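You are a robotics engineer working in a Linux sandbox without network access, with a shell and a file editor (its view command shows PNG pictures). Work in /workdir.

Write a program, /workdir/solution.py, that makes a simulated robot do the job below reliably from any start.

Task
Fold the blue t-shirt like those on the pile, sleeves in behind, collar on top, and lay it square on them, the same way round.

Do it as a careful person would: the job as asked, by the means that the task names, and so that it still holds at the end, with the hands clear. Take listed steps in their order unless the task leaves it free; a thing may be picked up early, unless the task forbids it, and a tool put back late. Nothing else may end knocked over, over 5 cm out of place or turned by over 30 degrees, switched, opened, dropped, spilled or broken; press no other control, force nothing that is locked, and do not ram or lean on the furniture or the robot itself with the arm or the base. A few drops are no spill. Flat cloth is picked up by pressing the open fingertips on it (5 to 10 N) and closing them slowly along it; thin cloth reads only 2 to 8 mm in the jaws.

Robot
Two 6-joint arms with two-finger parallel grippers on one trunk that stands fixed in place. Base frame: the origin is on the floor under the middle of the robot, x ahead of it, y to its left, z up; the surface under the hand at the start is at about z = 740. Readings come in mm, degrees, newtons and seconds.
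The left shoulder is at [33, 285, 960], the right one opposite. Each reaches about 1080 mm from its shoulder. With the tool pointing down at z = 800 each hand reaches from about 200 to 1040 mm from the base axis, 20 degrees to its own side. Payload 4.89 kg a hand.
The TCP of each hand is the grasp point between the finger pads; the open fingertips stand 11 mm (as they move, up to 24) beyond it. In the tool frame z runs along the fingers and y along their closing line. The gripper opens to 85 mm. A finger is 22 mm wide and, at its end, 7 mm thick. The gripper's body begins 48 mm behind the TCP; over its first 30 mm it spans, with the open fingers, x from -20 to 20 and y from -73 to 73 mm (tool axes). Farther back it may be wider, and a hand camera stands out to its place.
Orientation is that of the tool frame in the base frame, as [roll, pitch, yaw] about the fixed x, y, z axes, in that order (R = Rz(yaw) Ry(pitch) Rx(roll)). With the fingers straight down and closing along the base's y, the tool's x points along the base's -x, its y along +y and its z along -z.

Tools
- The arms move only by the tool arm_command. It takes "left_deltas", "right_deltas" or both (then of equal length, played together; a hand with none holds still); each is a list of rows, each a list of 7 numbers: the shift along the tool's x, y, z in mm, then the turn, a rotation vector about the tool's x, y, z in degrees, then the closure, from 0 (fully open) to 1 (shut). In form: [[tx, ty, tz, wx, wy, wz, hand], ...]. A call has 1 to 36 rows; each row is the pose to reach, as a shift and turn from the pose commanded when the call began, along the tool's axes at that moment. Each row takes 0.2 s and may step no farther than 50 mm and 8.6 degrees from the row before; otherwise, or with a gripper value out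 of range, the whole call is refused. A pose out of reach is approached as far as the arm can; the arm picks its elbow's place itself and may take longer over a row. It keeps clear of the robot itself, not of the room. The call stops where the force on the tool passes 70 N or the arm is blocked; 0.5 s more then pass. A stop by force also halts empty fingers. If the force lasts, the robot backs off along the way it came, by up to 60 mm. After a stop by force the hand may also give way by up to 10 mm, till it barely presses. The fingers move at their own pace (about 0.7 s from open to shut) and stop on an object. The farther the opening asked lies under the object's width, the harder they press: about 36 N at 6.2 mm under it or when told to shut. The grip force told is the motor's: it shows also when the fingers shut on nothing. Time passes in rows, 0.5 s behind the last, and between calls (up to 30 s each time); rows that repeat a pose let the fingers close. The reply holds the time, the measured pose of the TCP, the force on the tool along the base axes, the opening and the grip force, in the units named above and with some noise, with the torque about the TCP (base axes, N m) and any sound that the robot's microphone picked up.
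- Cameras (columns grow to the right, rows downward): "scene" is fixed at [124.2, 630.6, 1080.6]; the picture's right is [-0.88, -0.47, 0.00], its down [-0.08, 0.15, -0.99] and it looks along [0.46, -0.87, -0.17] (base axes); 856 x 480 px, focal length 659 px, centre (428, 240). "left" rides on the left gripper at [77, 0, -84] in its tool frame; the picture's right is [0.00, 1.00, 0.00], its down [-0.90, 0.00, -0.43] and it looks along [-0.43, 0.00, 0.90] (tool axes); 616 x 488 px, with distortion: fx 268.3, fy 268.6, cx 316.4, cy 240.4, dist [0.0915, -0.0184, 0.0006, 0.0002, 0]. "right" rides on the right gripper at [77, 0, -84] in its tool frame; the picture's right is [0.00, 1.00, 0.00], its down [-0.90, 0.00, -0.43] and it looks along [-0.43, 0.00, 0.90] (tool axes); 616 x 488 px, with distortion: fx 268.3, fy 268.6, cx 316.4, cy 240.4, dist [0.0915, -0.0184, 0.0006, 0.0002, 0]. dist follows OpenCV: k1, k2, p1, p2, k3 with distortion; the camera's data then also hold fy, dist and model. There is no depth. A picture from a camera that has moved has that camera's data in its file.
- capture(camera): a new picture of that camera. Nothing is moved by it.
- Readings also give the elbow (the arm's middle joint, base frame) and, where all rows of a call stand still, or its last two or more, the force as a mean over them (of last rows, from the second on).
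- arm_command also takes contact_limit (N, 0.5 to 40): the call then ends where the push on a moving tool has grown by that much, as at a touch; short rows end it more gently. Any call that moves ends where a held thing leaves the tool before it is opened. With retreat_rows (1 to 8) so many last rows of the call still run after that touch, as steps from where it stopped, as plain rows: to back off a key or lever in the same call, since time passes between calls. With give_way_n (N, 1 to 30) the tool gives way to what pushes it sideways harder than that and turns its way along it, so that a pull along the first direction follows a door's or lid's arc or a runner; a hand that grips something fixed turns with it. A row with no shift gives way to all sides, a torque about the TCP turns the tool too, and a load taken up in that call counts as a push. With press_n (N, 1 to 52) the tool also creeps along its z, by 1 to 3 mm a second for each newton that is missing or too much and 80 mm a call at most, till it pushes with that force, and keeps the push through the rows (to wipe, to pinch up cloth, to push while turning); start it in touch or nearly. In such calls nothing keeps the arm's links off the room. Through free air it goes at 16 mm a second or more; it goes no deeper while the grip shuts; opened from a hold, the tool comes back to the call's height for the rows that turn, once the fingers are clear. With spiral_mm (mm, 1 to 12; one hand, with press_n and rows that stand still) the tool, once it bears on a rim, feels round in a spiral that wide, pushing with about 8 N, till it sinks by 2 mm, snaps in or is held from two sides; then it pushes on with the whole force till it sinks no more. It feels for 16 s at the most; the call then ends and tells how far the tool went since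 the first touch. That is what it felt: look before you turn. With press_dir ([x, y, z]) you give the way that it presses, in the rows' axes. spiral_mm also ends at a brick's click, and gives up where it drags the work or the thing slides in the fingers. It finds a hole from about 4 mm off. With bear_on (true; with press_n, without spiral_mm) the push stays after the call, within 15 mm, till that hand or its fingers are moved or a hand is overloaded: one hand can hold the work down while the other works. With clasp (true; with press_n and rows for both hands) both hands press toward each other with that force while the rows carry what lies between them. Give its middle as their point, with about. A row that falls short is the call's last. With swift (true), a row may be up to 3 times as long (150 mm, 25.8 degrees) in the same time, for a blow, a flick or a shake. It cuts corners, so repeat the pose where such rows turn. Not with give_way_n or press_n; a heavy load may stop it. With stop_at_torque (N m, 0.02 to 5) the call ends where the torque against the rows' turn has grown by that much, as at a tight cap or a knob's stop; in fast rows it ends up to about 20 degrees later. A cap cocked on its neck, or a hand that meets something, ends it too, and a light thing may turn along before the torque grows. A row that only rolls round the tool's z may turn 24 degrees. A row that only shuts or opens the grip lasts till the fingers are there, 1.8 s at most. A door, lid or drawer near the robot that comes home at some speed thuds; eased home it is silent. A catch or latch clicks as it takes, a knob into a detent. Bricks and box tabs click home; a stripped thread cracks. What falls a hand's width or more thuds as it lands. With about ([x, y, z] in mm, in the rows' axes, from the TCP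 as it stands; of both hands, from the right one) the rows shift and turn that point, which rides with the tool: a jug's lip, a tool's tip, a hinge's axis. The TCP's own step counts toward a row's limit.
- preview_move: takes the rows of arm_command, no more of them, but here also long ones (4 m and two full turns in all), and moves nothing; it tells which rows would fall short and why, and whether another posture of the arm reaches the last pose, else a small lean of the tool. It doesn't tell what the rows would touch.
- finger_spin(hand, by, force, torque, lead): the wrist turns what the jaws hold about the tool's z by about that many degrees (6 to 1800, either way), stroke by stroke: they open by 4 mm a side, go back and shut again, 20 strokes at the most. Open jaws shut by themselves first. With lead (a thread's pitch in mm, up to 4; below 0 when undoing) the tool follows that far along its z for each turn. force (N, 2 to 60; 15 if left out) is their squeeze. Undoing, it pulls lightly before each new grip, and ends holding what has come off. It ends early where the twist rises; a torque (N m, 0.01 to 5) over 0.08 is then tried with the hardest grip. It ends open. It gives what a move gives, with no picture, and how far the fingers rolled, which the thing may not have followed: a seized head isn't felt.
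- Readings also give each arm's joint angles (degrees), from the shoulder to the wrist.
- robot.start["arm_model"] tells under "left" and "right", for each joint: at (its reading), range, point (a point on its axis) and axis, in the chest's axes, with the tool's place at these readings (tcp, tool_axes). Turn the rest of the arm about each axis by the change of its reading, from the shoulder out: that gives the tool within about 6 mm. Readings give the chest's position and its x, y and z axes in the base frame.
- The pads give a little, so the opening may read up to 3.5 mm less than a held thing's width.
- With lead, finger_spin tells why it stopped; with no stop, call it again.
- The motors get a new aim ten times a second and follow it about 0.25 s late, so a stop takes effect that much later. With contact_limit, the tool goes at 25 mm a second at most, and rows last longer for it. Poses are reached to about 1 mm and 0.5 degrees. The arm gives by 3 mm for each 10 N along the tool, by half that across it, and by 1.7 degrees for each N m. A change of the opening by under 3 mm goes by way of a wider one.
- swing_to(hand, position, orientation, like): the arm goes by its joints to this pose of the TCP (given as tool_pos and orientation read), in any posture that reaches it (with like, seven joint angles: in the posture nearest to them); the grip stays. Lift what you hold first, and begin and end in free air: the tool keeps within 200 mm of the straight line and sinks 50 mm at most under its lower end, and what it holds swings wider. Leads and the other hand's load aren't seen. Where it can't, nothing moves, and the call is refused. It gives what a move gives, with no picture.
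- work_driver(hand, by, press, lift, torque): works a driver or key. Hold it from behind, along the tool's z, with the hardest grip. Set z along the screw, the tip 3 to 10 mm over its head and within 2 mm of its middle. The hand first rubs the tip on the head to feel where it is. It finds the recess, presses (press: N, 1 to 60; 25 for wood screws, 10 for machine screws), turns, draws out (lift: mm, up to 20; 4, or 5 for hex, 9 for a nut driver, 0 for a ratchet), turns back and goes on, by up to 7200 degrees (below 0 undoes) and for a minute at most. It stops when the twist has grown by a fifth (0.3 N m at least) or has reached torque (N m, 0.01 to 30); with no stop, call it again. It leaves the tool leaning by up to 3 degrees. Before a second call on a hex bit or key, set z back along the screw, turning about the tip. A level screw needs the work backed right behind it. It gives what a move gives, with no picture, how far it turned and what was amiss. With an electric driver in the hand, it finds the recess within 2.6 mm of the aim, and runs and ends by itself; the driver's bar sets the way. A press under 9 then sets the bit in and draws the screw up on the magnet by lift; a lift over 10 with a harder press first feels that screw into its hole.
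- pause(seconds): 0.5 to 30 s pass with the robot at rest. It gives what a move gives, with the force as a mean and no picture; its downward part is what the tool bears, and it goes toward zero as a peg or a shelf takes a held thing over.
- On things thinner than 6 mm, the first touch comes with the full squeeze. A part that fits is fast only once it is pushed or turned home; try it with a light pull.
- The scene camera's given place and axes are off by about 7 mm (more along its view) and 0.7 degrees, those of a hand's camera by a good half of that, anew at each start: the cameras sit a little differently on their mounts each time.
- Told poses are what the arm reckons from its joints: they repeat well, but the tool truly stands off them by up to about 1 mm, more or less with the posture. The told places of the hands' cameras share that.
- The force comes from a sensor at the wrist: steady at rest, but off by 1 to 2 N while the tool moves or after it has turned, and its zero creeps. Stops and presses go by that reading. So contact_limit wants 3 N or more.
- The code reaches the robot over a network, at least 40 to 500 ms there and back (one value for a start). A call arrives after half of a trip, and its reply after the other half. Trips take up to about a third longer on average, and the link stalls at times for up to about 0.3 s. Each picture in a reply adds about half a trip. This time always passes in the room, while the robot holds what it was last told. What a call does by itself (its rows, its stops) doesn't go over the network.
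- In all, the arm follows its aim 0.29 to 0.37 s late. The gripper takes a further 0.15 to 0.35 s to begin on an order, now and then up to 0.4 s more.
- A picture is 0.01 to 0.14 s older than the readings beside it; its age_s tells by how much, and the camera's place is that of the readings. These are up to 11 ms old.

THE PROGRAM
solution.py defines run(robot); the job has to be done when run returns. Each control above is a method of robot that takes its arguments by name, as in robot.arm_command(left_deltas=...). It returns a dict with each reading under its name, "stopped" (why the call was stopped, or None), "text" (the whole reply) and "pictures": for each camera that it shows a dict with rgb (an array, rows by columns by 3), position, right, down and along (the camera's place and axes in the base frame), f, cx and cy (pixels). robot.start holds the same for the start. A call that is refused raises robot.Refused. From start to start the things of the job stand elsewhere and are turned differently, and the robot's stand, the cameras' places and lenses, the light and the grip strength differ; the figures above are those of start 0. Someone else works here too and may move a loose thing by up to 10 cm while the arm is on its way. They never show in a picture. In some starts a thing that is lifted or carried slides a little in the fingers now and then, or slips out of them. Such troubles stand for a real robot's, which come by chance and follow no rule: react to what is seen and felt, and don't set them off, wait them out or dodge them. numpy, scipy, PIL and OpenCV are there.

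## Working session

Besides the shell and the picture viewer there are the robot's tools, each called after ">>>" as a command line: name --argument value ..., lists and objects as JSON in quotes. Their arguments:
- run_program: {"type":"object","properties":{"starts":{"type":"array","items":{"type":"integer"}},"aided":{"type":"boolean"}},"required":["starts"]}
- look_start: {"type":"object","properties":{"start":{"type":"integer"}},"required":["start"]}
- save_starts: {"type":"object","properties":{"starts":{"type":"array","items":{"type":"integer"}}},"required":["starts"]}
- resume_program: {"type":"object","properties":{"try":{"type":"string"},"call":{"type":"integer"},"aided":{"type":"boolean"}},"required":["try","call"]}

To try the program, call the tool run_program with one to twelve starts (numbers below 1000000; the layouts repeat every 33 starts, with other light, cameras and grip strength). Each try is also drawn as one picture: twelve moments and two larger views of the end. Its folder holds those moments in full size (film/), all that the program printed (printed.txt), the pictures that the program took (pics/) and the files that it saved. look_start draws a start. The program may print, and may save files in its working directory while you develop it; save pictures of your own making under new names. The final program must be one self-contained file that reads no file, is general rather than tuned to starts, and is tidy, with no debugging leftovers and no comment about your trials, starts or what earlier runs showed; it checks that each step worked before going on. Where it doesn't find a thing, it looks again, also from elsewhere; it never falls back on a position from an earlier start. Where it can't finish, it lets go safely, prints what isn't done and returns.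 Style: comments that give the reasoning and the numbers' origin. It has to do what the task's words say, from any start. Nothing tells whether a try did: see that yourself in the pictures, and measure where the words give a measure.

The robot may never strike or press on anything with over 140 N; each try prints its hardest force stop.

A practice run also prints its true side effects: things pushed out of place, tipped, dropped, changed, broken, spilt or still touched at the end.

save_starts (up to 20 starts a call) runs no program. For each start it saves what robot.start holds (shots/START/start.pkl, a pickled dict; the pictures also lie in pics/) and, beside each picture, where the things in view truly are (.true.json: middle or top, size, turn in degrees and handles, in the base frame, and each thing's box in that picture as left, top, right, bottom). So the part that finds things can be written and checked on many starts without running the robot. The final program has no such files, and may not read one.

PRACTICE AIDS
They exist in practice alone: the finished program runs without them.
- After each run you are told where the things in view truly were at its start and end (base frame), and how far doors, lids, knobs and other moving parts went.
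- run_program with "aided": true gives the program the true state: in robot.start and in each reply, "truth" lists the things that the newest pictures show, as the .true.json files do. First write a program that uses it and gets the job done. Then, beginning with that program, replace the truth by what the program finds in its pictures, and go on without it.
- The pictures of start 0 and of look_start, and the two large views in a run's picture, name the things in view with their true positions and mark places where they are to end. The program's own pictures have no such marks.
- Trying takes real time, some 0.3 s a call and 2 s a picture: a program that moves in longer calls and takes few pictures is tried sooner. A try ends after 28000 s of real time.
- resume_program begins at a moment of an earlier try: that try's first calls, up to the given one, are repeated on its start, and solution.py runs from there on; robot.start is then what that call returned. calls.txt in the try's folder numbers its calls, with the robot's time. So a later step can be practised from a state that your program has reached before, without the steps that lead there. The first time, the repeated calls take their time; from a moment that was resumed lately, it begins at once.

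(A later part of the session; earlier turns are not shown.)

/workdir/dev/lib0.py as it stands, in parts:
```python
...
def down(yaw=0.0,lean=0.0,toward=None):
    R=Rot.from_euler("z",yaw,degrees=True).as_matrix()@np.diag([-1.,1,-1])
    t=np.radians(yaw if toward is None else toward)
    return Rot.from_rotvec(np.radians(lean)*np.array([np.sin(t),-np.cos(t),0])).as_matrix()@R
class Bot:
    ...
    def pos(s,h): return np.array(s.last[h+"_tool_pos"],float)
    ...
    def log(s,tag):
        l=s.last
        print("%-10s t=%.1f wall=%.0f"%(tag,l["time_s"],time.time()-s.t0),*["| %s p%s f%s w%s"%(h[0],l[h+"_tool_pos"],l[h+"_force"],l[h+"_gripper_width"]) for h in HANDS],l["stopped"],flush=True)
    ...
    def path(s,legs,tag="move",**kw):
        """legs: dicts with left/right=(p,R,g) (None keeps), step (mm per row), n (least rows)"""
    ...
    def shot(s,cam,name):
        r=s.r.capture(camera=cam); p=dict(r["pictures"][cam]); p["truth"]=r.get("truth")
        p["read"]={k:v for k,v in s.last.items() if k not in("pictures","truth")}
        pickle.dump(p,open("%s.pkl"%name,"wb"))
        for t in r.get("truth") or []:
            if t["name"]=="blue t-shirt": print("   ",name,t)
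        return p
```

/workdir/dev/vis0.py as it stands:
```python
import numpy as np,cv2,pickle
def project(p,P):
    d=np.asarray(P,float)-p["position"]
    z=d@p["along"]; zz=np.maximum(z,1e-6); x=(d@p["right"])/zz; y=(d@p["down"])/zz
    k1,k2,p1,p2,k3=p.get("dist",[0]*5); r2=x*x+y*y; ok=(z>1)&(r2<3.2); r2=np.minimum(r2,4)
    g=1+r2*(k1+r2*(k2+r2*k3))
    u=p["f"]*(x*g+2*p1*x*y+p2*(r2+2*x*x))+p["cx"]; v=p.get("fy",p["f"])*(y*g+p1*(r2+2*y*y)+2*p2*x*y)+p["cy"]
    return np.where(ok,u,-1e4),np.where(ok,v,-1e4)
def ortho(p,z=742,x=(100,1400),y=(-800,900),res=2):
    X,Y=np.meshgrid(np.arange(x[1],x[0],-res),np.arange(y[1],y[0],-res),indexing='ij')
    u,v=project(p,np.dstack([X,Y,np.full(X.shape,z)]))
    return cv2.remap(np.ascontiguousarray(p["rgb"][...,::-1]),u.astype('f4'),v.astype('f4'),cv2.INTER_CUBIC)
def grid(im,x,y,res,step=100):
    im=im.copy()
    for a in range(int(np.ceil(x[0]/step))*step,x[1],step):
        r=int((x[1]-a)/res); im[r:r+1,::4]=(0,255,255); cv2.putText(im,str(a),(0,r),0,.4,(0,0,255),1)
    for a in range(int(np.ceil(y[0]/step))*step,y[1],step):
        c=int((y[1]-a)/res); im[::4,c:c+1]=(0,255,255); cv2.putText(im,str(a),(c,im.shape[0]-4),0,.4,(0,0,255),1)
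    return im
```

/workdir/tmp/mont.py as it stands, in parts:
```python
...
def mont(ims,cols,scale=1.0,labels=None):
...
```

View /workdir/tmp/a.png

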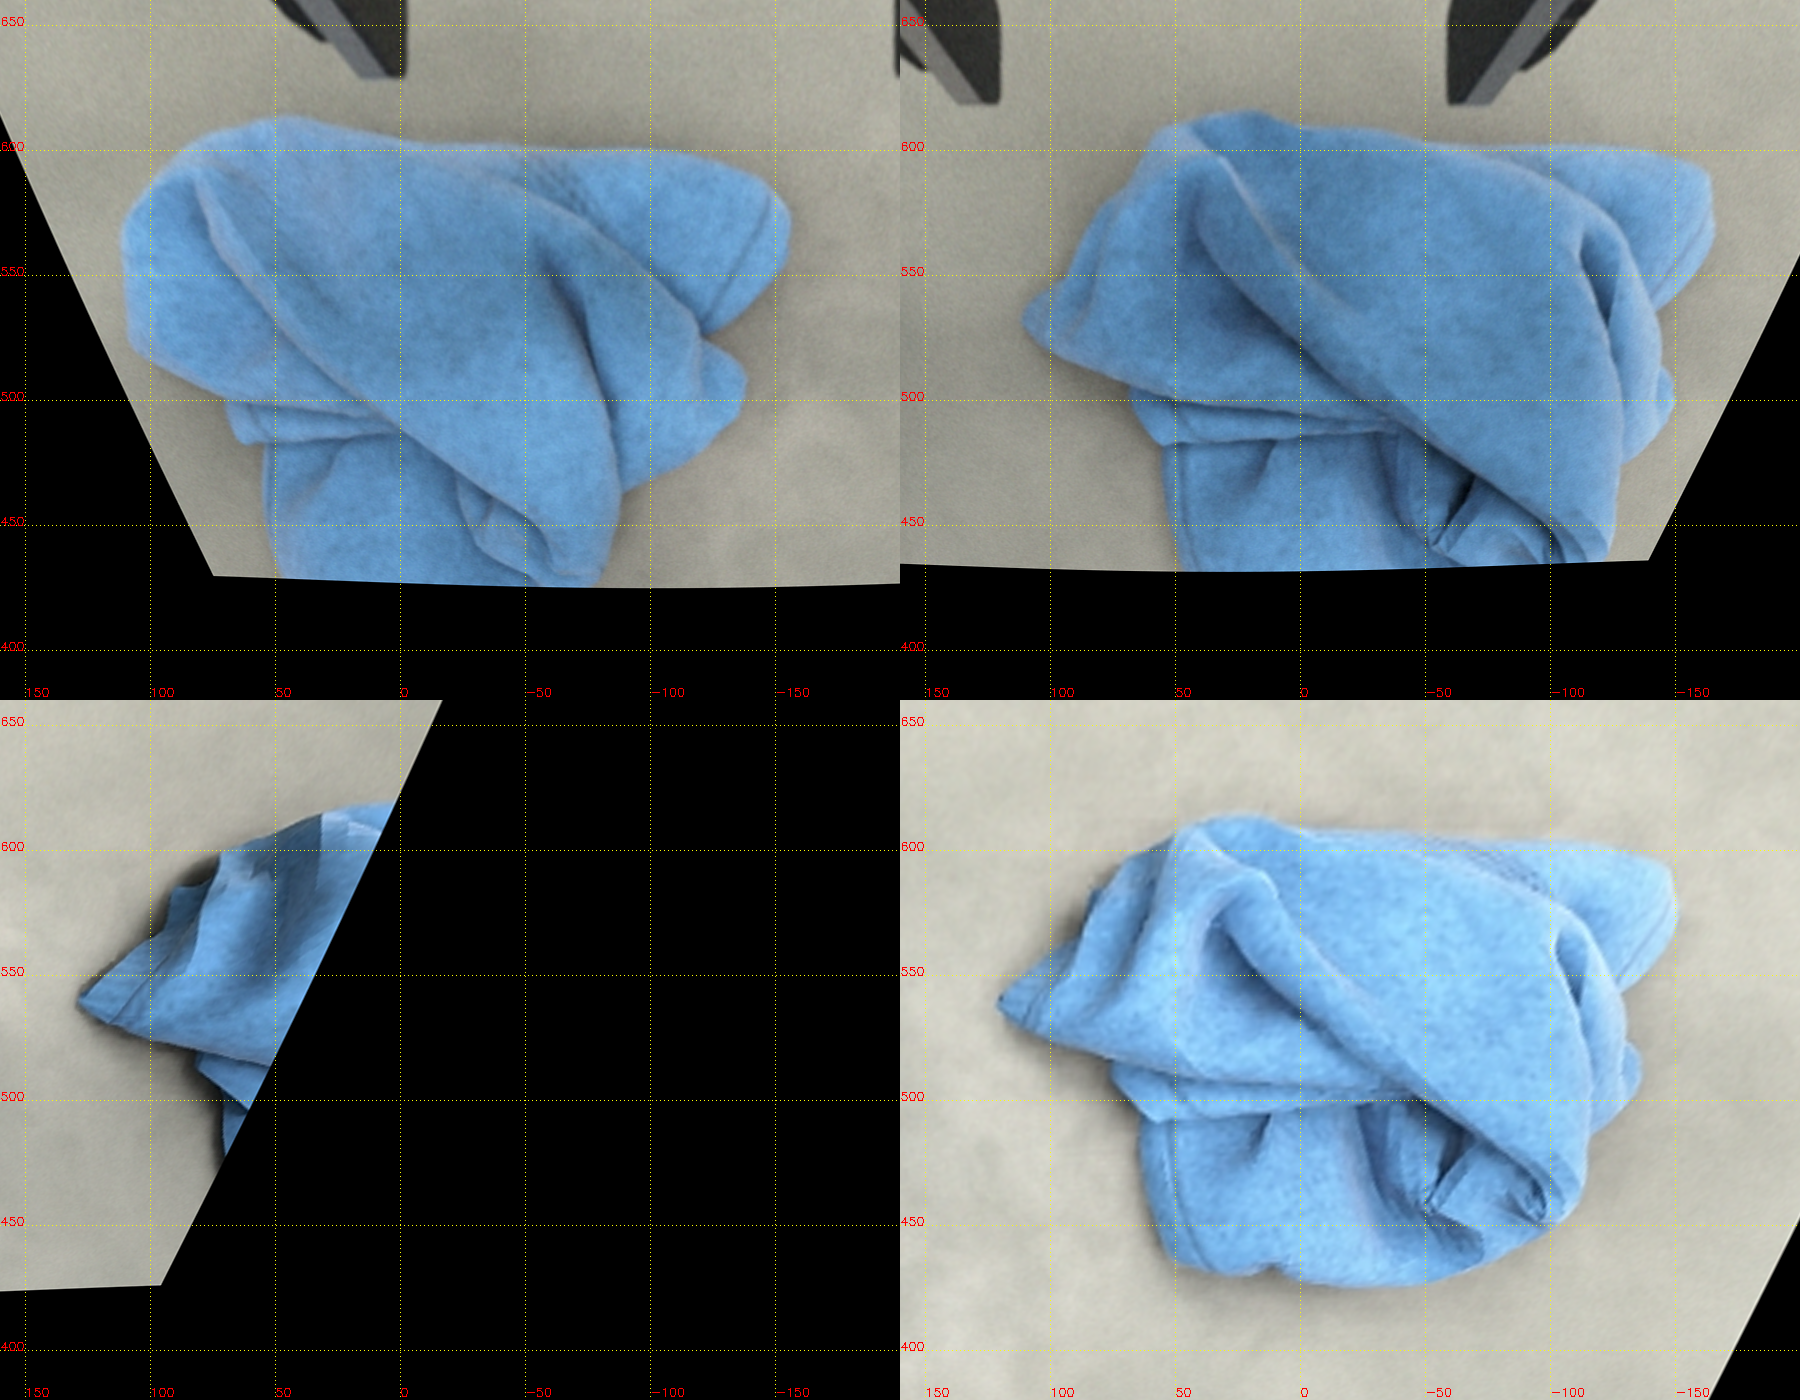

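View /workdir/tmp/b.png

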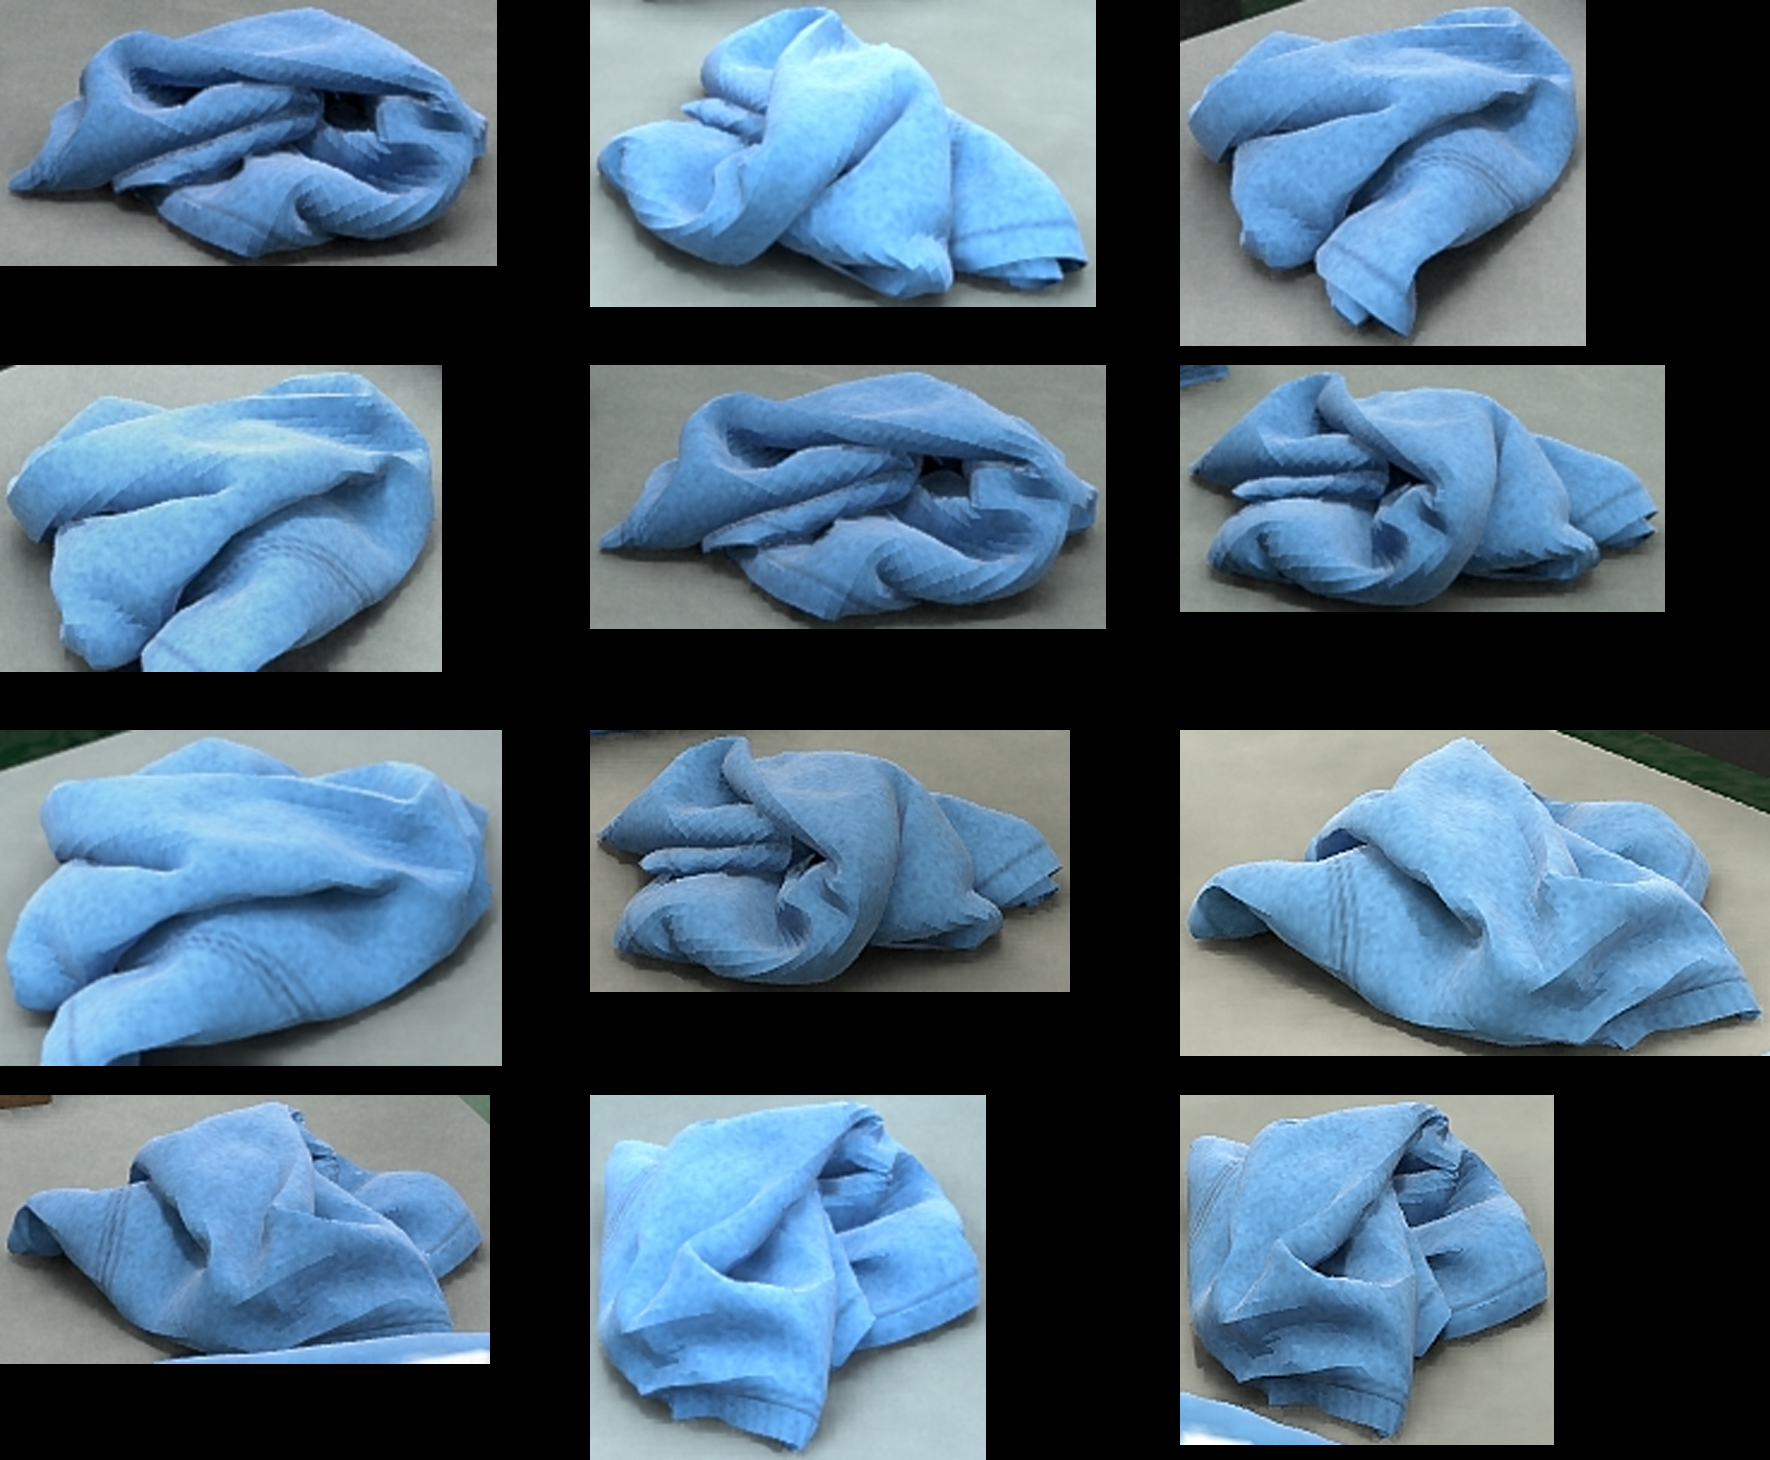

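```bash
cd /workdir/dev; cat > e2.py <<'E'
def heapframe(robot):
    t=[t for t in robot.start["truth"] if t["name"]=="blue t-shirt"][0]
    o=np.array(t["own_corners"][3][:2]); v=np.array(t["neck"][:2])-o
    a=np.arctan2(v[1],v[0])-np.arctan2(200,6); R=np.array([[np.cos(a),-np.sin(a)],[np.sin(a),np.cos(a)]])
    return (lambda x,y:o+R@(np.array([x,y])-[559,-121])),np.degrees(a),t
def run(robot):
    b=Bot(robot); F,a,t=heapframe(robot)
    L,Rr=F(537,103),F(580,-135)
    b.path([dict(left=([*L,850],down(-90+a),0.3),right=([*Rr,850],down(110+a),0.3)),dict(left=([*L,764],None,None),right=([*Rr,764],None,None),step=30)])
    b.path([dict(left=(None,)*3,right=(None,)*3,n=2),dict(left=(None,None,1),right=(None,None,1),n=5)],press_n=6)
    b.shot("left","gl"); b.shot("right","gr")
    y0=t["centre"][1]-30; x0=t["centre"][0]-74
    b.path([dict(left=([*L,900],None,None),right=([*Rr,900],None,None)),dict(left=([x0,y0+120,1250],down(-90),None),right=([x0,y0-120,1250],down(90),None))])
    b.shot("left","h0l"); b.shot("scene","h0s")
    b.path([dict(left=([x0,y0+150,1250],None,None),right=([x0,y0-150,1250],None,None),step=5)],contact_limit=3)
    b.shot("left","h1l"); b.shot("right","h1r"); b.shot("scene","h1s")
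    w=(b.pos("left")[1]-b.pos("right")[1])/2-6
    both=lambda x,z,**k:dict(left=([x,y0+w,z],None,None),right=([x,y0-w,z],None,None),**k)
    b.path([both(x0,1160),both(x0+400,800),both(x0+430,770,step=25),dict(left=(None,None,.5),right=(None,None,.5)),both(x0+430,850)])
    b.path([dict(left=([x0+200,y0+150,1200],down(0,-9),0),right=([x0+200,y0-150,1200],down(0,-9),0))])
    b.shot("left","fl"); b.shot("right","fr"); b.shot("scene","fs")
    for i in range(3): b.last=robot.pause(seconds=1); b.log("pause")
E
cat lib0.py e2.py > ../solution.py
```

```text
(no output)
```

>>> run_program --starts '[0,3,4,6,18,8]' --aided true

```text
start 0: the program ran to its end; ended at 34 s after 19 calls; force stops 0; side effects: none; picture: runs/005_start0/film.png
truly, at the start (base frame, mm): blue t-shirt middle [524.0, -29.0, 766.0], its own corners (two of the hem, then the upper outer ends) [[538.0, -41.0, 741.0], [527.0, 25.0, 741.0], [520.0, 66.0, 745.0], [559.0, -121.0, 741.0]], the middle of its top edge [565.0, 79.0, 741.0], 24% lying open; folded blue t-shirt middle [499.0, 308.0, 792.0], turned -93.0 degrees; folded blue t-shirt middle [503.0, 299.0, 771.0], turned -92.0 degrees; touch-up case middle [785.0, -445.0, 755.0], turned -90.0 degrees
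truly, at the end (base frame, mm): blue t-shirt middle [744.0, -49.0, 749.0], its own corners (two of the hem, then the upper outer ends) [[630.0, -233.0, 743.0], [494.0, 22.0, 746.0], [697.0, 99.0, 741.0], [884.0, -188.0, 741.0]], the middle of its top edge [884.0, 46.0, 742.0], 74% lying open
 1059.0], [464.0, -196.0, 1218.0]], 'lies_open': 0.13, 'neck': [452.0, 56.0, 1226.0]}
    h1r {'name': 'blue t-shirt', 'centre': [440.0, -50.0, 1112.0], 'corners': [[376.0, 82.0, 1063.0], [423.0, -234.0, 967.0], [449.0, -228.0, 1242.0], [449.0, 103.0, 1233.0]], 'top_z': 1260.0, 'own_corners': [[423.0, -234.0, 967.0], [461.0, 17.0, 869.0], [424.0, 93.0, 1058.0], [464.0, -196.0, 1218.0]], 'lies_open': 0.13, 'neck': [452.0, 56.0, 1226.0]}
    h1s {'name': 'blue t-shirt', 'centre': [440.0, -50.0, 1112.0], 'corners': [[375.0, 77.0, 1063.0], [424.0, -233.0, 966.0], [471.0, -198.0, 955.0], [449.0, 103.0, 1233.0]], 'top_z': 1260.0, 'own_corners': [[424.0, -233.0, 966.0], [462.0, 16.0, 869.0], [423.0, 90.0, 1058.0], [464.0, -196.0, 1218.0]], 'lies_open': 0.14, 'neck': [452.0, 56.0, 1226.0]}
move/20    t=24.8 wall=308 | l p[881.5, 85.5, 850.9] f[0.2, -0.3, -0.9] w42.5 | r p[879.9, -202.0, 849.3] f[0.1, 0.5, -0.6] w42.5 None
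move/12    t=28.7 wall=316 | l p[650.8, 91.0, 1199.9] f[1.2, 2.2, 1.5] w85.3 | r p[648.7, -209.4, 1199.8] f[1.7, -5.2, 4.6] w85.0 None
    fl {'name': 'blue t-shirt', 'centre': [744.0, -49.0, 749.0], 'corners': [[494.0, 22.0, 746.0], [598.0, -234.0, 751.0], [899.0, -210.0, 749.0], [893.0, 91.0, 749.0]], 'top_z': 776.0, 'own_corners': [[630.0, -233.0, 743.0], [494.0, 22.0, 746.0], [697.0, 99.0, 741.0], [884.0, -188.0, 741.0]], 'lies_open': 0.74, 'neck': [884.0, 46.0, 742.0]}
    fr {'name': 'blue t-shirt', 'centre': [744.0, -49.0, 749.0], 'corners': [[494.0, 22.0, 746.0], [598.0, -234.0, 751.0], [899.0, -210.0, 749.0], [893.0, 91.0, 749.0]], 'top_z': 776.0, 'own_corners': [[630.0, -233.0, 743.0], [494.0, 22.0, 746.0], [697.0, 99.0, 741.0], [884.0, -188.0, 741.0]], 'lies_open': 0.74, 'neck': [884.0, 46.0, 742.0]}
    fs {'name': 'blue t-shirt', 'centre': [744.0, -49.0, 749.0], 'corners': [[494.0, 22.0, 746.0], [598.0, -234.0, 751.0], [899.0, -210.0, 749.0], [893.0, 91.0, 749.0]], 'top_z': 776.0, 'own_corners': [[630.0, -233.0, 743.0], [494.0, 22.0, 746.0], [697.0, 99.0, 741.0], [884.0, -188.0, 741.0]], 'lies_open': 0.74, 'neck': [884.0, 46.0, 742.0]}
pause      t=30.7 wall=321 | l p[650.8, 91.0, 1199.9] f[1.4, 2.4, 1.3] w85.3 | r p[648.8, -209.4, 1199.8] f[1.8, -5.5, 4.7] w85.0 None
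pause      t=32.3 wall=322 | l p[650.8, 91.0, 1199.9] f[1.5, 1.9, 1.4] w85.3 | r p[648.8, -209.3, 1199.8] f[1.7, -5.5, 4.6] w85.0 None
pause      t=33.8 wall=324 | l p[650.8, 91.0, 1199.9] f[1.7, 2.1, 1.4] w85.3 | r p[648.8, -209.4, 1199.8] f[1.9, -5.5, 4.4] w85.0 None

start 3: the program ran to its end; ended at 34 s after 19 calls; force stops 0; side effects: none; picture: runs/005_start3/film.png
truly, at the start (base frame, mm): blue t-shirt middle [517.0, 12.0, 766.0], its own corners (two of the hem, then the upper outer ends) [[534.0, 3.0, 741.0], [508.0, 65.0, 741.0], [491.0, 103.0, 745.0], [573.0, -69.0, 741.0]], the middle of its top edge [531.0, 126.0, 741.0], 24% lying open; folded blue t-shirt middle [591.0, 350.0, 792.0], turned -94.0 degrees; folded blue t-shirt middle [594.0, 340.0, 771.0], turned -93.0 degrees; folded blue t-shirt middle [600.0, 344.0, 750.0], turned -96.0 degrees
truly, at the end (base frame, mm): blue t-shirt middle [736.0, -8.0, 749.0], its own corners (two of the hem, then the upper outer ends) [[624.0, -191.0, 742.0], [484.0, 56.0, 749.0], [694.0, 136.0, 741.0], [872.0, -138.0, 743.0]], the middle of its top edge [875.0, 89.0, 742.0], 74% lying open
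43.0, 1222.0]], 'lies_open': 0.13, 'neck': [446.0, 97.0, 1226.0]}
    h1r {'name': 'blue t-shirt', 'centre': [434.0, -5.0, 1113.0], 'corners': [[382.0, 121.0, 1058.0], [421.0, -186.0, 964.0], [443.0, -186.0, 1242.0], [443.0, 144.0, 1233.0]], 'top_z': 1260.0, 'own_corners': [[421.0, -186.0, 964.0], [456.0, 68.0, 872.0], [432.0, 131.0, 1058.0], [441.0, -143.0, 1222.0]], 'lies_open': 0.13, 'neck': [446.0, 97.0, 1226.0]}
    h1s {'name': 'blue t-shirt', 'centre': [434.0, -5.0, 1113.0], 'corners': [[381.0, 121.0, 1059.0], [421.0, -187.0, 964.0], [443.0, -186.0, 1242.0], [443.0, 144.0, 1233.0]], 'top_z': 1260.0, 'own_corners': [[421.0, -187.0, 964.0], [457.0, 67.0, 872.0], [430.0, 132.0, 1058.0], [441.0, -143.0, 1222.0]], 'lies_open': 0.13, 'neck': [446.0, 97.0, 1226.0]}
move/20    t=25.5 wall=294 | l p[873.3, 125.7, 850.3] f[-0.3, 0.3, -0.3] w42.4 | r p[873.6, -161.3, 850.4] f[-0.2, -0.2, 0.1] w43.2 None
move/12    t=28.6 wall=298 | l p[641.9, 131.6, 1199.4] f[4.6, -1.4, 0.2] w85.2 | r p[642.2, -167.5, 1199.7] f[0.0, -0.3, -1.8] w85.2 None
    fl {'name': 'blue t-shirt', 'centre': [736.0, -8.0, 749.0], 'corners': [[484.0, 56.0, 749.0], [593.0, -195.0, 748.0], [883.0, -175.0, 754.0], [885.0, 134.0, 748.0]], 'top_z': 777.0, 'own_corners': [[624.0, -191.0, 742.0], [484.0, 56.0, 749.0], [694.0, 136.0, 741.0], [872.0, -138.0, 743.0]], 'lies_open': 0.74, 'neck': [875.0, 89.0, 742.0]}
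    fr {'name': 'blue t-shirt', 'centre': [736.0, -8.0, 749.0], 'corners': [[484.0, 56.0, 749.0], [593.0, -195.0, 748.0], [883.0, -175.0, 754.0], [885.0, 134.0, 748.0]], 'top_z': 777.0, 'own_corners': [[624.0, -191.0, 742.0], [484.0, 56.0, 749.0], [694.0, 136.0, 741.0], [872.0, -138.0, 743.0]], 'lies_open': 0.74, 'neck': [875.0, 89.0, 742.0]}
    fs {'name': 'blue t-shirt', 'centre': [736.0, -8.0, 749.0], 'corners': [[484.0, 56.0, 749.0], [593.0, -195.0, 748.0], [883.0, -175.0, 754.0], [885.0, 134.0, 748.0]], 'top_z': 777.0, 'own_corners': [[624.0, -191.0, 742.0], [484.0, 56.0, 749.0], [694.0, 136.0, 741.0], [872.0, -138.0, 743.0]], 'lies_open': 0.74, 'neck': [875.0, 89.0, 742.0]}
pause      t=30.8 wall=303 | l p[642.0, 131.7, 1199.5] f[4.2, -1.6, 0.8] w85.2 | r p[642.3, -167.5, 1199.7] f[0.3, -0.1, -1.3] w85.2 None
pause      t=32.4 wall=305 | l p[642.0, 131.7, 1199.5] f[3.8, -1.9, 0.8] w85.2 | r p[642.3, -167.5, 1199.7] f[0.3, -0.2, -1.5] w85.2 None
pause      t=34.0 wall=306 | l p[642.0, 131.7, 1199.5] f[3.9, -1.8, 0.9] w85.2 | r p[642.3, -167.5, 1199.7] f[0.3, -0.3, -1.5] w85.2 None

start 4: the program ran to its end; ended at 40 s after 19 calls; force stops 0; side effects: none; picture: runs/005_start4/film.png
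truly, at the start (base frame, mm): blue t-shirt middle [478.0, -126.0, 766.0], its own corners (two of the hem, then the upper outer ends) [[496.0, -131.0, 741.0], [456.0, -77.0, 741.0], [430.0, -44.0, 745.0], [552.0, -192.0, 741.0]], the middle of its top edge [465.0, -12.0, 741.0], 24% lying open; folded blue t-shirt middle [462.0, 179.0, 792.0], turned -95.0 degrees; folded blue t-shirt middle [465.0, 169.0, 771.0], turned -94.0 degrees; folded blue t-shirt middle [471.0, 173.0, 750.0], turned -96.0 degrees; touch-up case middle [735.0, -545.0, 755.0], turned -90.0 degrees; shoe brush middle [625.0, -695.0, 757.0], turned 2.0 degrees
truly, at the end (base frame, mm): blue t-shirt middle [698.0, -146.0, 749.0], its own corners (two of the hem, then the upper outer ends) [[586.0, -335.0, 741.0], [451.0, -82.0, 742.0], [649.0, 0.0, 743.0], [842.0, -280.0, 742.0]], the middle of its top edge [838.0, -54.0, 742.0], 73% lying open
 'lies_open': 0.13, 'neck': [407.0, -41.0, 1225.0]}
    h1r {'name': 'blue t-shirt', 'centre': [395.0, -143.0, 1115.0], 'corners': [[340.0, -11.0, 1059.0], [377.0, -325.0, 967.0], [407.0, -323.0, 1240.0], [437.0, -18.0, 1037.0]], 'top_z': 1261.0, 'own_corners': [[377.0, -325.0, 967.0], [417.0, -71.0, 873.0], [374.0, -12.0, 1059.0], [412.0, -284.0, 1225.0]], 'lies_open': 0.13, 'neck': [407.0, -41.0, 1225.0]}
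    h1s {'name': 'blue t-shirt', 'centre': [395.0, -143.0, 1115.0], 'corners': [[340.0, -11.0, 1059.0], [378.0, -325.0, 967.0], [407.0, -323.0, 1240.0], [437.0, -19.0, 1037.0]], 'top_z': 1261.0, 'own_corners': [[378.0, -325.0, 967.0], [416.0, -71.0, 873.0], [374.0, -13.0, 1059.0], [412.0, -284.0, 1225.0]], 'lies_open': 0.13, 'neck': [407.0, -41.0, 1225.0]}
move/20    t=29.5 wall=334 | l p[834.0, -11.6, 851.0] f[-0.2, 0.3, 0.7] w42.8 | r p[834.1, -301.5, 850.1] f[-0.5, -0.4, -0.4] w42.8 None
move/12    t=32.9 wall=338 | l p[605.2, -5.5, 1200.7] f[-0.7, 3.7, 0.7] w85.1 | r p[604.9, -304.8, 1200.5] f[0.1, 0.4, -3.6] w85.1 None
    fl {'name': 'blue t-shirt', 'centre': [698.0, -146.0, 749.0], 'corners': [[445.0, -77.0, 750.0], [558.0, -332.0, 750.0], [842.0, -314.0, 756.0], [849.0, -8.0, 749.0]], 'top_z': 780.0, 'own_corners': [[586.0, -335.0, 741.0], [451.0, -82.0, 742.0], [649.0, 0.0, 743.0], [842.0, -280.0, 742.0]], 'lies_open': 0.73, 'neck': [838.0, -54.0, 742.0]}
    fr {'name': 'blue t-shirt', 'centre': [698.0, -146.0, 749.0], 'corners': [[445.0, -77.0, 750.0], [558.0, -332.0, 750.0], [842.0, -314.0, 756.0], [849.0, -8.0, 749.0]], 'top_z': 780.0, 'own_corners': [[586.0, -335.0, 741.0], [451.0, -82.0, 742.0], [649.0, 0.0, 743.0], [842.0, -280.0, 742.0]], 'lies_open': 0.73, 'neck': [838.0, -54.0, 742.0]}
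    fs {'name': 'blue t-shirt', 'centre': [698.0, -146.0, 749.0], 'corners': [[445.0, -77.0, 750.0], [558.0, -332.0, 750.0], [842.0, -314.0, 756.0], [849.0, -8.0, 749.0]], 'top_z': 780.0, 'own_corners': [[586.0, -335.0, 741.0], [451.0, -82.0, 742.0], [649.0, 0.0, 743.0], [842.0, -280.0, 742.0]], 'lies_open': 0.73, 'neck': [838.0, -54.0, 742.0]}
pause      t=36.2 wall=342 | l p[605.2, -5.2, 1201.0] f[-0.3, 4.1, 0.0] w85.1 | r p[605.2, -304.6, 1200.6] f[-0.4, -0.5, -4.2] w85.1 None
pause      t=38.0 wall=344 | l p[605.2, -5.2, 1201.0] f[-0.4, 4.1, -0.5] w85.1 | r p[605.2, -304.6, 1200.6] f[-0.2, -0.4, -3.7] w85.1 None
pause      t=39.8 wall=345 | l p[605.2, -5.2, 1201.0] f[-0.6, 4.0, -0.2] w85.1 | r p[605.2, -304.6, 1200.6] f[-0.5, -0.4, -4.4] w85.1 None

start 6: the program ran to its end; ended at 33 s after 19 calls; force stops 0; side effects: none; picture: runs/005_start6/film.png
truly, at the start (base frame, mm): blue t-shirt middle [558.0, -231.0, 766.0], its own corners (two of the hem, then the upper outer ends) [[576.0, -237.0, 741.0], [541.0, -180.0, 741.0], [518.0, -145.0, 745.0], [625.0, -303.0, 741.0]], the middle of its top edge [555.0, -116.0, 741.0], 24% lying open; folded blue t-shirt middle [512.0, 73.0, 792.0], turned -86.0 degrees; folded blue t-shirt middle [519.0, 70.0, 771.0], turned -85.0 degrees; folded blue t-shirt middle [524.0, 75.0, 750.0], turned -88.0 degrees; touch-up case middle [785.0, -645.0, 755.0], turned -90.0 degrees
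truly, at the end (base frame, mm): blue t-shirt middle [712.0, -254.0, 751.0], its own corners (two of the hem, then the upper outer ends) [[633.0, -413.0, 743.0], [496.0, -184.0, 742.0], [708.0, -106.0, 741.0], [827.0, -396.0, 743.0]], the middle of its top edge [808.0, -166.0, 742.0], 60% lying open; touch-up case middle [785.0, -645.0, 755.0], turned -90.0 degrees; folded blue t-shirt middle [512.0, 73.0, 792.0], turned -86.0 degrees; folded blue t-shirt middle [519.0, 70.0, 771.0], turned -85.0 degrees; folded blue t-shirt middle [524.0, 75.0, 750.0], turned -88.0 degrees
3, 'neck': [487.0, -146.0, 1226.0]}
    h1r {'name': 'blue t-shirt', 'centre': [474.0, -252.0, 1113.0], 'corners': [[416.0, -128.0, 1061.0], [451.0, -432.0, 968.0], [483.0, -429.0, 1241.0], [484.0, -98.0, 1234.0]], 'top_z': 1261.0, 'own_corners': [[451.0, -432.0, 968.0], [494.0, -188.0, 869.0], [463.0, -108.0, 1059.0], [494.0, -389.0, 1221.0]], 'lies_open': 0.13, 'neck': [487.0, -146.0, 1226.0]}
    h1s {'name': 'blue t-shirt', 'centre': [474.0, -251.0, 1113.0], 'corners': [[417.0, -126.0, 1060.0], [449.0, -432.0, 968.0], [483.0, -429.0, 1241.0], [484.0, -98.0, 1234.0]], 'top_z': 1261.0, 'own_corners': [[449.0, -432.0, 968.0], [492.0, -187.0, 869.0], [464.0, -106.0, 1059.0], [494.0, -389.0, 1221.0]], 'lies_open': 0.14, 'neck': [487.0, -146.0, 1226.0]}
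move/20    t=25.2 wall=314 | l p[798.9, -116.2, 873.9] f[-0.6, -0.5, -0.2] w4.1 | r p[818.0, -406.2, 860.8] f[-0.8, 0.3, 0.7] w3.6 None
move/12    t=27.2 wall=331 | l p[777.4, -113.8, 927.9] f[0.3, 0.0, -0.1] w53.6 | r p[784.9, -407.0, 945.6] f[0.9, 0.2, 0.5] w53.6 None
    fl {'name': 'blue t-shirt', 'centre': [712.0, -254.0, 751.0], 'corners': [[487.0, -177.0, 745.0], [593.0, -415.0, 745.0], [823.0, -408.0, 743.0], [822.0, -112.0, 742.0]], 'top_z': 790.0, 'own_corners': [[633.0, -413.0, 743.0], [496.0, -184.0, 742.0], [708.0, -106.0, 741.0], [827.0, -396.0, 743.0]], 'lies_open': 0.6, 'neck': [808.0, -166.0, 742.0]}
    fr {'name': 'blue t-shirt', 'centre': [712.0, -254.0, 751.0], 'corners': [[487.0, -177.0, 745.0], [593.0, -415.0, 745.0], [823.0, -408.0, 743.0], [822.0, -112.0, 742.0]], 'top_z': 790.0, 'own_corners': [[633.0, -413.0, 743.0], [496.0, -184.0, 742.0], [708.0, -106.0, 741.0], [827.0, -396.0, 743.0]], 'lies_open': 0.6, 'neck': [808.0, -166.0, 742.0]}
    fs {'name': 'blue t-shirt', 'centre': [712.0, -254.0, 751.0], 'corners': [[487.0, -177.0, 745.0], [593.0, -415.0, 745.0], [823.0, -408.0, 743.0], [822.0, -112.0, 742.0]], 'top_z': 790.0, 'own_corners': [[633.0, -413.0, 743.0], [496.0, -184.0, 742.0], [708.0, -106.0, 741.0], [827.0, -396.0, 743.0]], 'lies_open': 0.6, 'neck': [808.0, -166.0, 742.0]}
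pause      t=29.6 wall=337 | l p[777.4, -113.8, 927.9] f[0.3, -0.4, 0.2] w53.6 | r p[784.9, -407.0, 945.6] f[0.8, 0.4, 0.4] w53.6 None
pause      t=31.3 wall=339 | l p[777.4, -113.8, 927.9] f[0.3, -0.4, 0.5] w53.6 | r p[784.9, -407.0, 945.6] f[0.9, 0.3, 0.4] w53.6 None
pause      t=33.0 wall=340 | l p[777.4, -113.8, 927.9] f[0.3, -0.6, 0.4] w53.6 | r p[784.9, -407.0, 945.6] f[0.8, 0.3, 0.3] w53.6 None

start 18: the program ran to its end; ended at 30 s after 19 calls; force stops 0; side effects: none; picture: runs/005_start18/film.png
truly, at the start (base frame, mm): blue t-shirt middle [567.0, -41.0, 766.0], its own corners (two of the hem, then the upper outer ends) [[582.0, -53.0, 741.0], [570.0, 13.0, 741.0], [561.0, 54.0, 745.0], [604.0, -132.0, 741.0]], the middle of its top edge [606.0, 67.0, 741.0], 24% lying open; folded blue t-shirt middle [599.0, 292.0, 792.0], turned -86.0 degrees; folded blue t-shirt middle [605.0, 290.0, 771.0], turned -85.0 degrees; folded blue t-shirt middle [610.0, 294.0, 750.0], turned -88.0 degrees; touch-up case middle [785.0, -445.0, 755.0], turned -90.0 degrees
truly, at the end (base frame, mm): blue t-shirt middle [785.0, -58.0, 749.0], its own corners (two of the hem, then the upper outer ends) [[672.0, -258.0, 742.0], [544.0, 14.0, 750.0], [746.0, 73.0, 741.0], [914.0, -195.0, 742.0]], the middle of its top edge [926.0, 39.0, 742.0], 73% lying open
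 1062.0], [492.0, -196.0, 1223.0]], 'lies_open': 0.13, 'neck': [495.0, 44.0, 1227.0]}
    h1r {'name': 'blue t-shirt', 'centre': [482.0, -57.0, 1119.0], 'corners': [[419.0, 68.0, 1068.0], [465.0, -234.0, 967.0], [494.0, -241.0, 1242.0], [493.0, 91.0, 1234.0]], 'top_z': 1263.0, 'own_corners': [[465.0, -234.0, 967.0], [512.0, 19.0, 881.0], [478.0, 75.0, 1062.0], [493.0, -196.0, 1223.0]], 'lies_open': 0.13, 'neck': [495.0, 44.0, 1227.0]}
    h1s {'name': 'blue t-shirt', 'centre': [482.0, -57.0, 1119.0], 'corners': [[419.0, 69.0, 1068.0], [464.0, -234.0, 967.0], [494.0, -241.0, 1242.0], [493.0, 91.0, 1234.0]], 'top_z': 1263.0, 'own_corners': [[464.0, -234.0, 967.0], [513.0, 18.0, 881.0], [478.0, 75.0, 1062.0], [493.0, -196.0, 1223.0]], 'lies_open': 0.13, 'neck': [495.0, 44.0, 1227.0]}
move/20    t=20.5 wall=257 | l p[918.1, 73.2, 774.2] f[-0.1, 0.1, 0.1] w3.5 | r p[922.0, -215.2, 769.7] f[0.0, -0.1, 1.4] w3.5 None
move/12    t=24.4 wall=281 | l p[693.7, 79.8, 1198.9] f[2.6, -3.0, 2.5] w85.3 | r p[693.8, -221.4, 1198.6] f[-2.8, 0.4, 2.9] w85.3 None
    fl {'name': 'blue t-shirt', 'centre': [785.0, -58.0, 749.0], 'corners': [[544.0, 14.0, 750.0], [641.0, -249.0, 743.0], [925.0, -223.0, 754.0], [941.0, 83.0, 747.0]], 'top_z': 778.0, 'own_corners': [[672.0, -258.0, 742.0], [544.0, 14.0, 750.0], [746.0, 73.0, 741.0], [914.0, -195.0, 742.0]], 'lies_open': 0.73, 'neck': [926.0, 39.0, 742.0]}
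    fr {'name': 'blue t-shirt', 'centre': [785.0, -58.0, 749.0], 'corners': [[544.0, 14.0, 750.0], [641.0, -249.0, 743.0], [925.0, -223.0, 754.0], [941.0, 83.0, 747.0]], 'top_z': 778.0, 'own_corners': [[672.0, -258.0, 742.0], [544.0, 14.0, 750.0], [746.0, 73.0, 741.0], [914.0, -195.0, 742.0]], 'lies_open': 0.73, 'neck': [926.0, 39.0, 742.0]}
    fs {'name': 'blue t-shirt', 'centre': [785.0, -58.0, 749.0], 'corners': [[544.0, 14.0, 750.0], [641.0, -249.0, 743.0], [925.0, -223.0, 754.0], [941.0, 83.0, 747.0]], 'top_z': 778.0, 'own_corners': [[672.0, -258.0, 742.0], [544.0, 14.0, 750.0], [746.0, 73.0, 741.0], [914.0, -195.0, 742.0]], 'lies_open': 0.73, 'neck': [926.0, 39.0, 742.0]}
pause      t=26.6 wall=286 | l p[693.8, 79.8, 1198.9] f[2.8, -2.9, 2.9] w85.3 | r p[693.9, -221.4, 1198.5] f[-2.3, 0.3, 2.1] w85.3 None
pause      t=28.2 wall=288 | l p[693.8, 79.8, 1198.9] f[2.8, -2.7, 2.4] w85.3 | r p[693.9, -221.4, 1198.5] f[-2.2, 0.3, 2.6] w85.3 None
pause      t=29.9 wall=290 | l p[693.8, 79.8, 1198.9] f[2.9, -2.5, 2.8] w85.3 | r p[693.9, -221.4, 1198.5] f[-2.7, 0.6, 2.5] w85.3 None

start 8: the program ran to its end; ended at 35 s after 19 calls; force stops 0; side effects: none; picture: runs/005_start8/film.png
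truly, at the start (base frame, mm): blue t-shirt middle [501.0, -63.0, 766.0], its own corners (two of the hem, then the upper outer ends) [[518.0, -72.0, 741.0], [494.0, -10.0, 741.0], [478.0, 29.0, 745.0], [555.0, -146.0, 741.0]], the middle of its top edge [519.0, 51.0, 741.0], 24% lying open; folded blue t-shirt middle [566.0, 228.0, 792.0], turned -93.0 degrees; folded blue t-shirt middle [570.0, 219.0, 771.0], turned -92.0 degrees; folded blue t-shirt middle [575.0, 223.0, 750.0], turned -95.0 degrees; touch-up case middle [735.0, -495.0, 755.0], turned -90.0 degrees
truly, at the end (base frame, mm): blue t-shirt middle [723.0, -83.0, 749.0], its own corners (two of the hem, then the upper outer ends) [[586.0, -282.0, 746.0], [479.0, -2.0, 750.0], [674.0, 73.0, 744.0], [853.0, -214.0, 741.0]], the middle of its top edge [859.0, 15.0, 742.0], 72% lying open; folded blue t-shirt middle [566.0, 228.0, 792.0], turned -93.0 degrees
[428.0, -217.0, 1222.0]], 'lies_open': 0.13, 'neck': [430.0, 23.0, 1226.0]}
    h1r {'name': 'blue t-shirt', 'centre': [417.0, -79.0, 1116.0], 'corners': [[360.0, 36.0, 1064.0], [398.0, -254.0, 965.0], [427.0, -260.0, 1241.0], [427.0, 70.0, 1233.0]], 'top_z': 1262.0, 'own_corners': [[398.0, -254.0, 965.0], [442.0, -5.0, 877.0], [401.0, 52.0, 1061.0], [429.0, -217.0, 1222.0]], 'lies_open': 0.13, 'neck': [430.0, 23.0, 1226.0]}
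    h1s {'name': 'blue t-shirt', 'centre': [417.0, -79.0, 1116.0], 'corners': [[362.0, 37.0, 1063.0], [397.0, -255.0, 965.0], [427.0, -260.0, 1241.0], [427.0, 70.0, 1233.0]], 'top_z': 1262.0, 'own_corners': [[397.0, -255.0, 965.0], [444.0, -4.0, 877.0], [404.0, 52.0, 1061.0], [429.0, -217.0, 1222.0]], 'lies_open': 0.13, 'neck': [430.0, 23.0, 1226.0]}
move/20    t=26.6 wall=311 | l p[858.5, 50.4, 851.4] f[-0.6, -0.4, -0.5] w42.8 | r p[856.0, -238.0, 848.3] f[-0.2, -0.5, -1.2] w42.8 None
move/12    t=29.7 wall=315 | l p[625.4, 57.9, 1199.9] f[0.9, -0.7, 2.2] w85.2 | r p[626.4, -244.0, 1199.8] f[-1.3, 0.4, -2.1] w85.2 None
    fl {'name': 'blue t-shirt', 'centre': [723.0, -83.0, 749.0], 'corners': [[479.0, -2.0, 750.0], [577.0, -278.0, 750.0], [867.0, -251.0, 751.0], [867.0, 60.0, 749.0]], 'top_z': 777.0, 'own_corners': [[586.0, -282.0, 746.0], [479.0, -2.0, 750.0], [674.0, 73.0, 744.0], [853.0, -214.0, 741.0]], 'lies_open': 0.72, 'neck': [859.0, 15.0, 742.0]}
    fr {'name': 'blue t-shirt', 'centre': [723.0, -83.0, 749.0], 'corners': [[479.0, -2.0, 750.0], [577.0, -278.0, 750.0], [867.0, -251.0, 751.0], [867.0, 60.0, 749.0]], 'top_z': 777.0, 'own_corners': [[586.0, -282.0, 746.0], [479.0, -2.0, 750.0], [674.0, 73.0, 744.0], [853.0, -214.0, 741.0]], 'lies_open': 0.72, 'neck': [859.0, 15.0, 742.0]}
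    fs {'name': 'blue t-shirt', 'centre': [723.0, -83.0, 749.0], 'corners': [[479.0, -2.0, 750.0], [577.0, -278.0, 750.0], [867.0, -251.0, 751.0], [867.0, 60.0, 749.0]], 'top_z': 777.0, 'own_corners': [[586.0, -282.0, 746.0], [479.0, -2.0, 750.0], [674.0, 73.0, 744.0], [853.0, -214.0, 741.0]], 'lies_open': 0.72, 'neck': [859.0, 15.0, 742.0]}
pause      t=31.8 wall=319 | l p[625.4, 57.7, 1200.0] f[0.9, -0.7, 2.2] w85.2 | r p[625.9, -244.1, 1200.5] f[-1.6, 0.5, -2.2] w85.2 None
pause      t=33.4 wall=321 | l p[625.4, 57.7, 1200.0] f[0.8, -0.8, 2.3] w85.2 | r p[625.9, -244.1, 1200.5] f[-1.1, 0.2, -2.1] w85.2 None
pause      t=35.0 wall=322 | l p[625.5, 57.7, 1200.0] f[1.0, -0.4, 1.9] w85.2 | r p[625.9, -244.1, 1200.5] f[-1.6, 0.3, -2.2] w85.2 None
```

```bash
ls /workdir/runs
```

```text
002_start2
004_start0
005_start0
005_start18
005_start3
005_start4
005_start6
005_start8
```

```bash
cd /workdir/runs; grep -v "^   " 005_start0/printed.txt | cut -c1-260; grep -v "^   " 005_start4/printed.txt | cut -c1-260|head -5
cat > /workdir/tmp/t.py <<'E'
import sys; sys.path[:0]=['/workdir/dev','/workdir/tmp']
from vis0 import *; from mont import mont
L=lambda s,n:pickle.load(open(f'/workdir/runs/005_start{s}/{n}.pkl','rb'))
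I=lambda s,n:L(s,n)['rgb'][...,::-1].copy()
ims=[I(0,'gl'),I(0,'gr'),I(0,'h1l'),I(4,'h1s')[:,100:716],I(6,'h1s')[:,100:716],I(4,'fs')[:,100:716]]
for s,y in((0,-50),(3,0),(4,-150)):
    ims.append(grid(ortho(L(s,'fr'),745,(400,950),(y-350,y+350),1.15),(400,950),(y-350,y+350),1.15))
cv2.imwrite('/workdir/tmp/a.png',mont(ims,3,1))
E
python3 /workdir/tmp/t.py
```

```text
move/18    t=4.9 wall=34 | l p[536.7, 102.7, 764.1] f[-1.2, -1.8, -3.1] w59.8 | r p[580.1, -135.3, 763.7] f[-2.5, 6.1, -4.8] w59.0 None
move/7     t=13.2 wall=160 | l p[536.9, 102.9, 764.4] f[-3.2, -1.2, 7.2] w4.3 | r p[580.2, -134.7, 766.7] f[-5.3, 4.5, 6.6] w3.6 None
move/13    t=16.8 wall=216 | l p[450.8, 60.0, 1245.8] f[-1.2, -2.3, -3.2] w4.3 | r p[449.3, -176.4, 1245.6] f[-1.9, 5.3, -5.1] w3.6 None
move/7     t=19.1 wall=245 | l p[449.9, 90.4, 1250.1] f[0.2, -1.1, -0.6] w4.3 | r p[450.1, -208.9, 1250.4] f[0.1, 1.1, -0.2] w3.6 None
move/20    t=24.8 wall=308 | l p[881.5, 85.5, 850.9] f[0.2, -0.3, -0.9] w42.5 | r p[879.9, -202.0, 849.3] f[0.1, 0.5, -0.6] w42.5 None
move/12    t=28.7 wall=316 | l p[650.8, 91.0, 1199.9] f[1.2, 2.2, 1.5] w85.3 | r p[648.7, -209.4, 1199.8] f[1.7, -5.2, 4.6] w85.0 None
pause      t=30.7 wall=321 | l p[650.8, 91.0, 1199.9] f[1.4, 2.4, 1.3] w85.3 | r p[648.8, -209.4, 1199.8] f[1.8, -5.5, 4.7] w85.0 None
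pause      t=32.3 wall=322 | l p[650.8, 91.0, 1199.9] f[1.5, 1.9, 1.4] w85.3 | r p[648.8, -209.3, 1199.8] f[1.7, -5.5, 4.6] w85.0 None
pause      t=33.8 wall=324 | l p[650.8, 91.0, 1199.9] f[1.7, 2.1, 1.4] w85.3 | r p[648.8, -209.4, 1199.8] f[1.9, -5.5, 4.4] w85.0 None
move/21    t=5.8 wall=25 | l p[429.3, -3.6, 763.9] f[0.0, -1.7, 1.1] w59.6 | r p[577.0, -195.4, 763.8] f[1.3, 1.0, 4.4] w60.5 None
move/7     t=14.4 wall=144 | l p[429.0, -3.6, 764.2] f[-0.7, -2.1, 6.7] w3.7 | r p[576.6, -195.0, 768.2] f[1.6, 1.1, 5.0] w3.9 None
move/13    t=19.0 wall=217 | l p[404.4, -35.7, 1248.4] f[0.1, -3.1, -0.3] w3.7 | r p[402.0, -276.7, 1248.2] f[1.1, 0.8, 2.2] w3.9 None
move/6     t=22.1 wall=259 | l p[404.1, -6.1, 1250.1] f[0.1, -0.6, 0.9] w3.7 | r p[404.2, -305.2, 1250.0] f[-0.1, 1.1, -0.6] w3.9 None
move/20    t=29.5 wall=334 | l p[834.0, -11.6, 851.0] f[-0.2, 0.3, 0.7] w42.8 | r p[834.1, -301.5, 850.1] f[-0.5, -0.4, -0.4] w42.8 None
```

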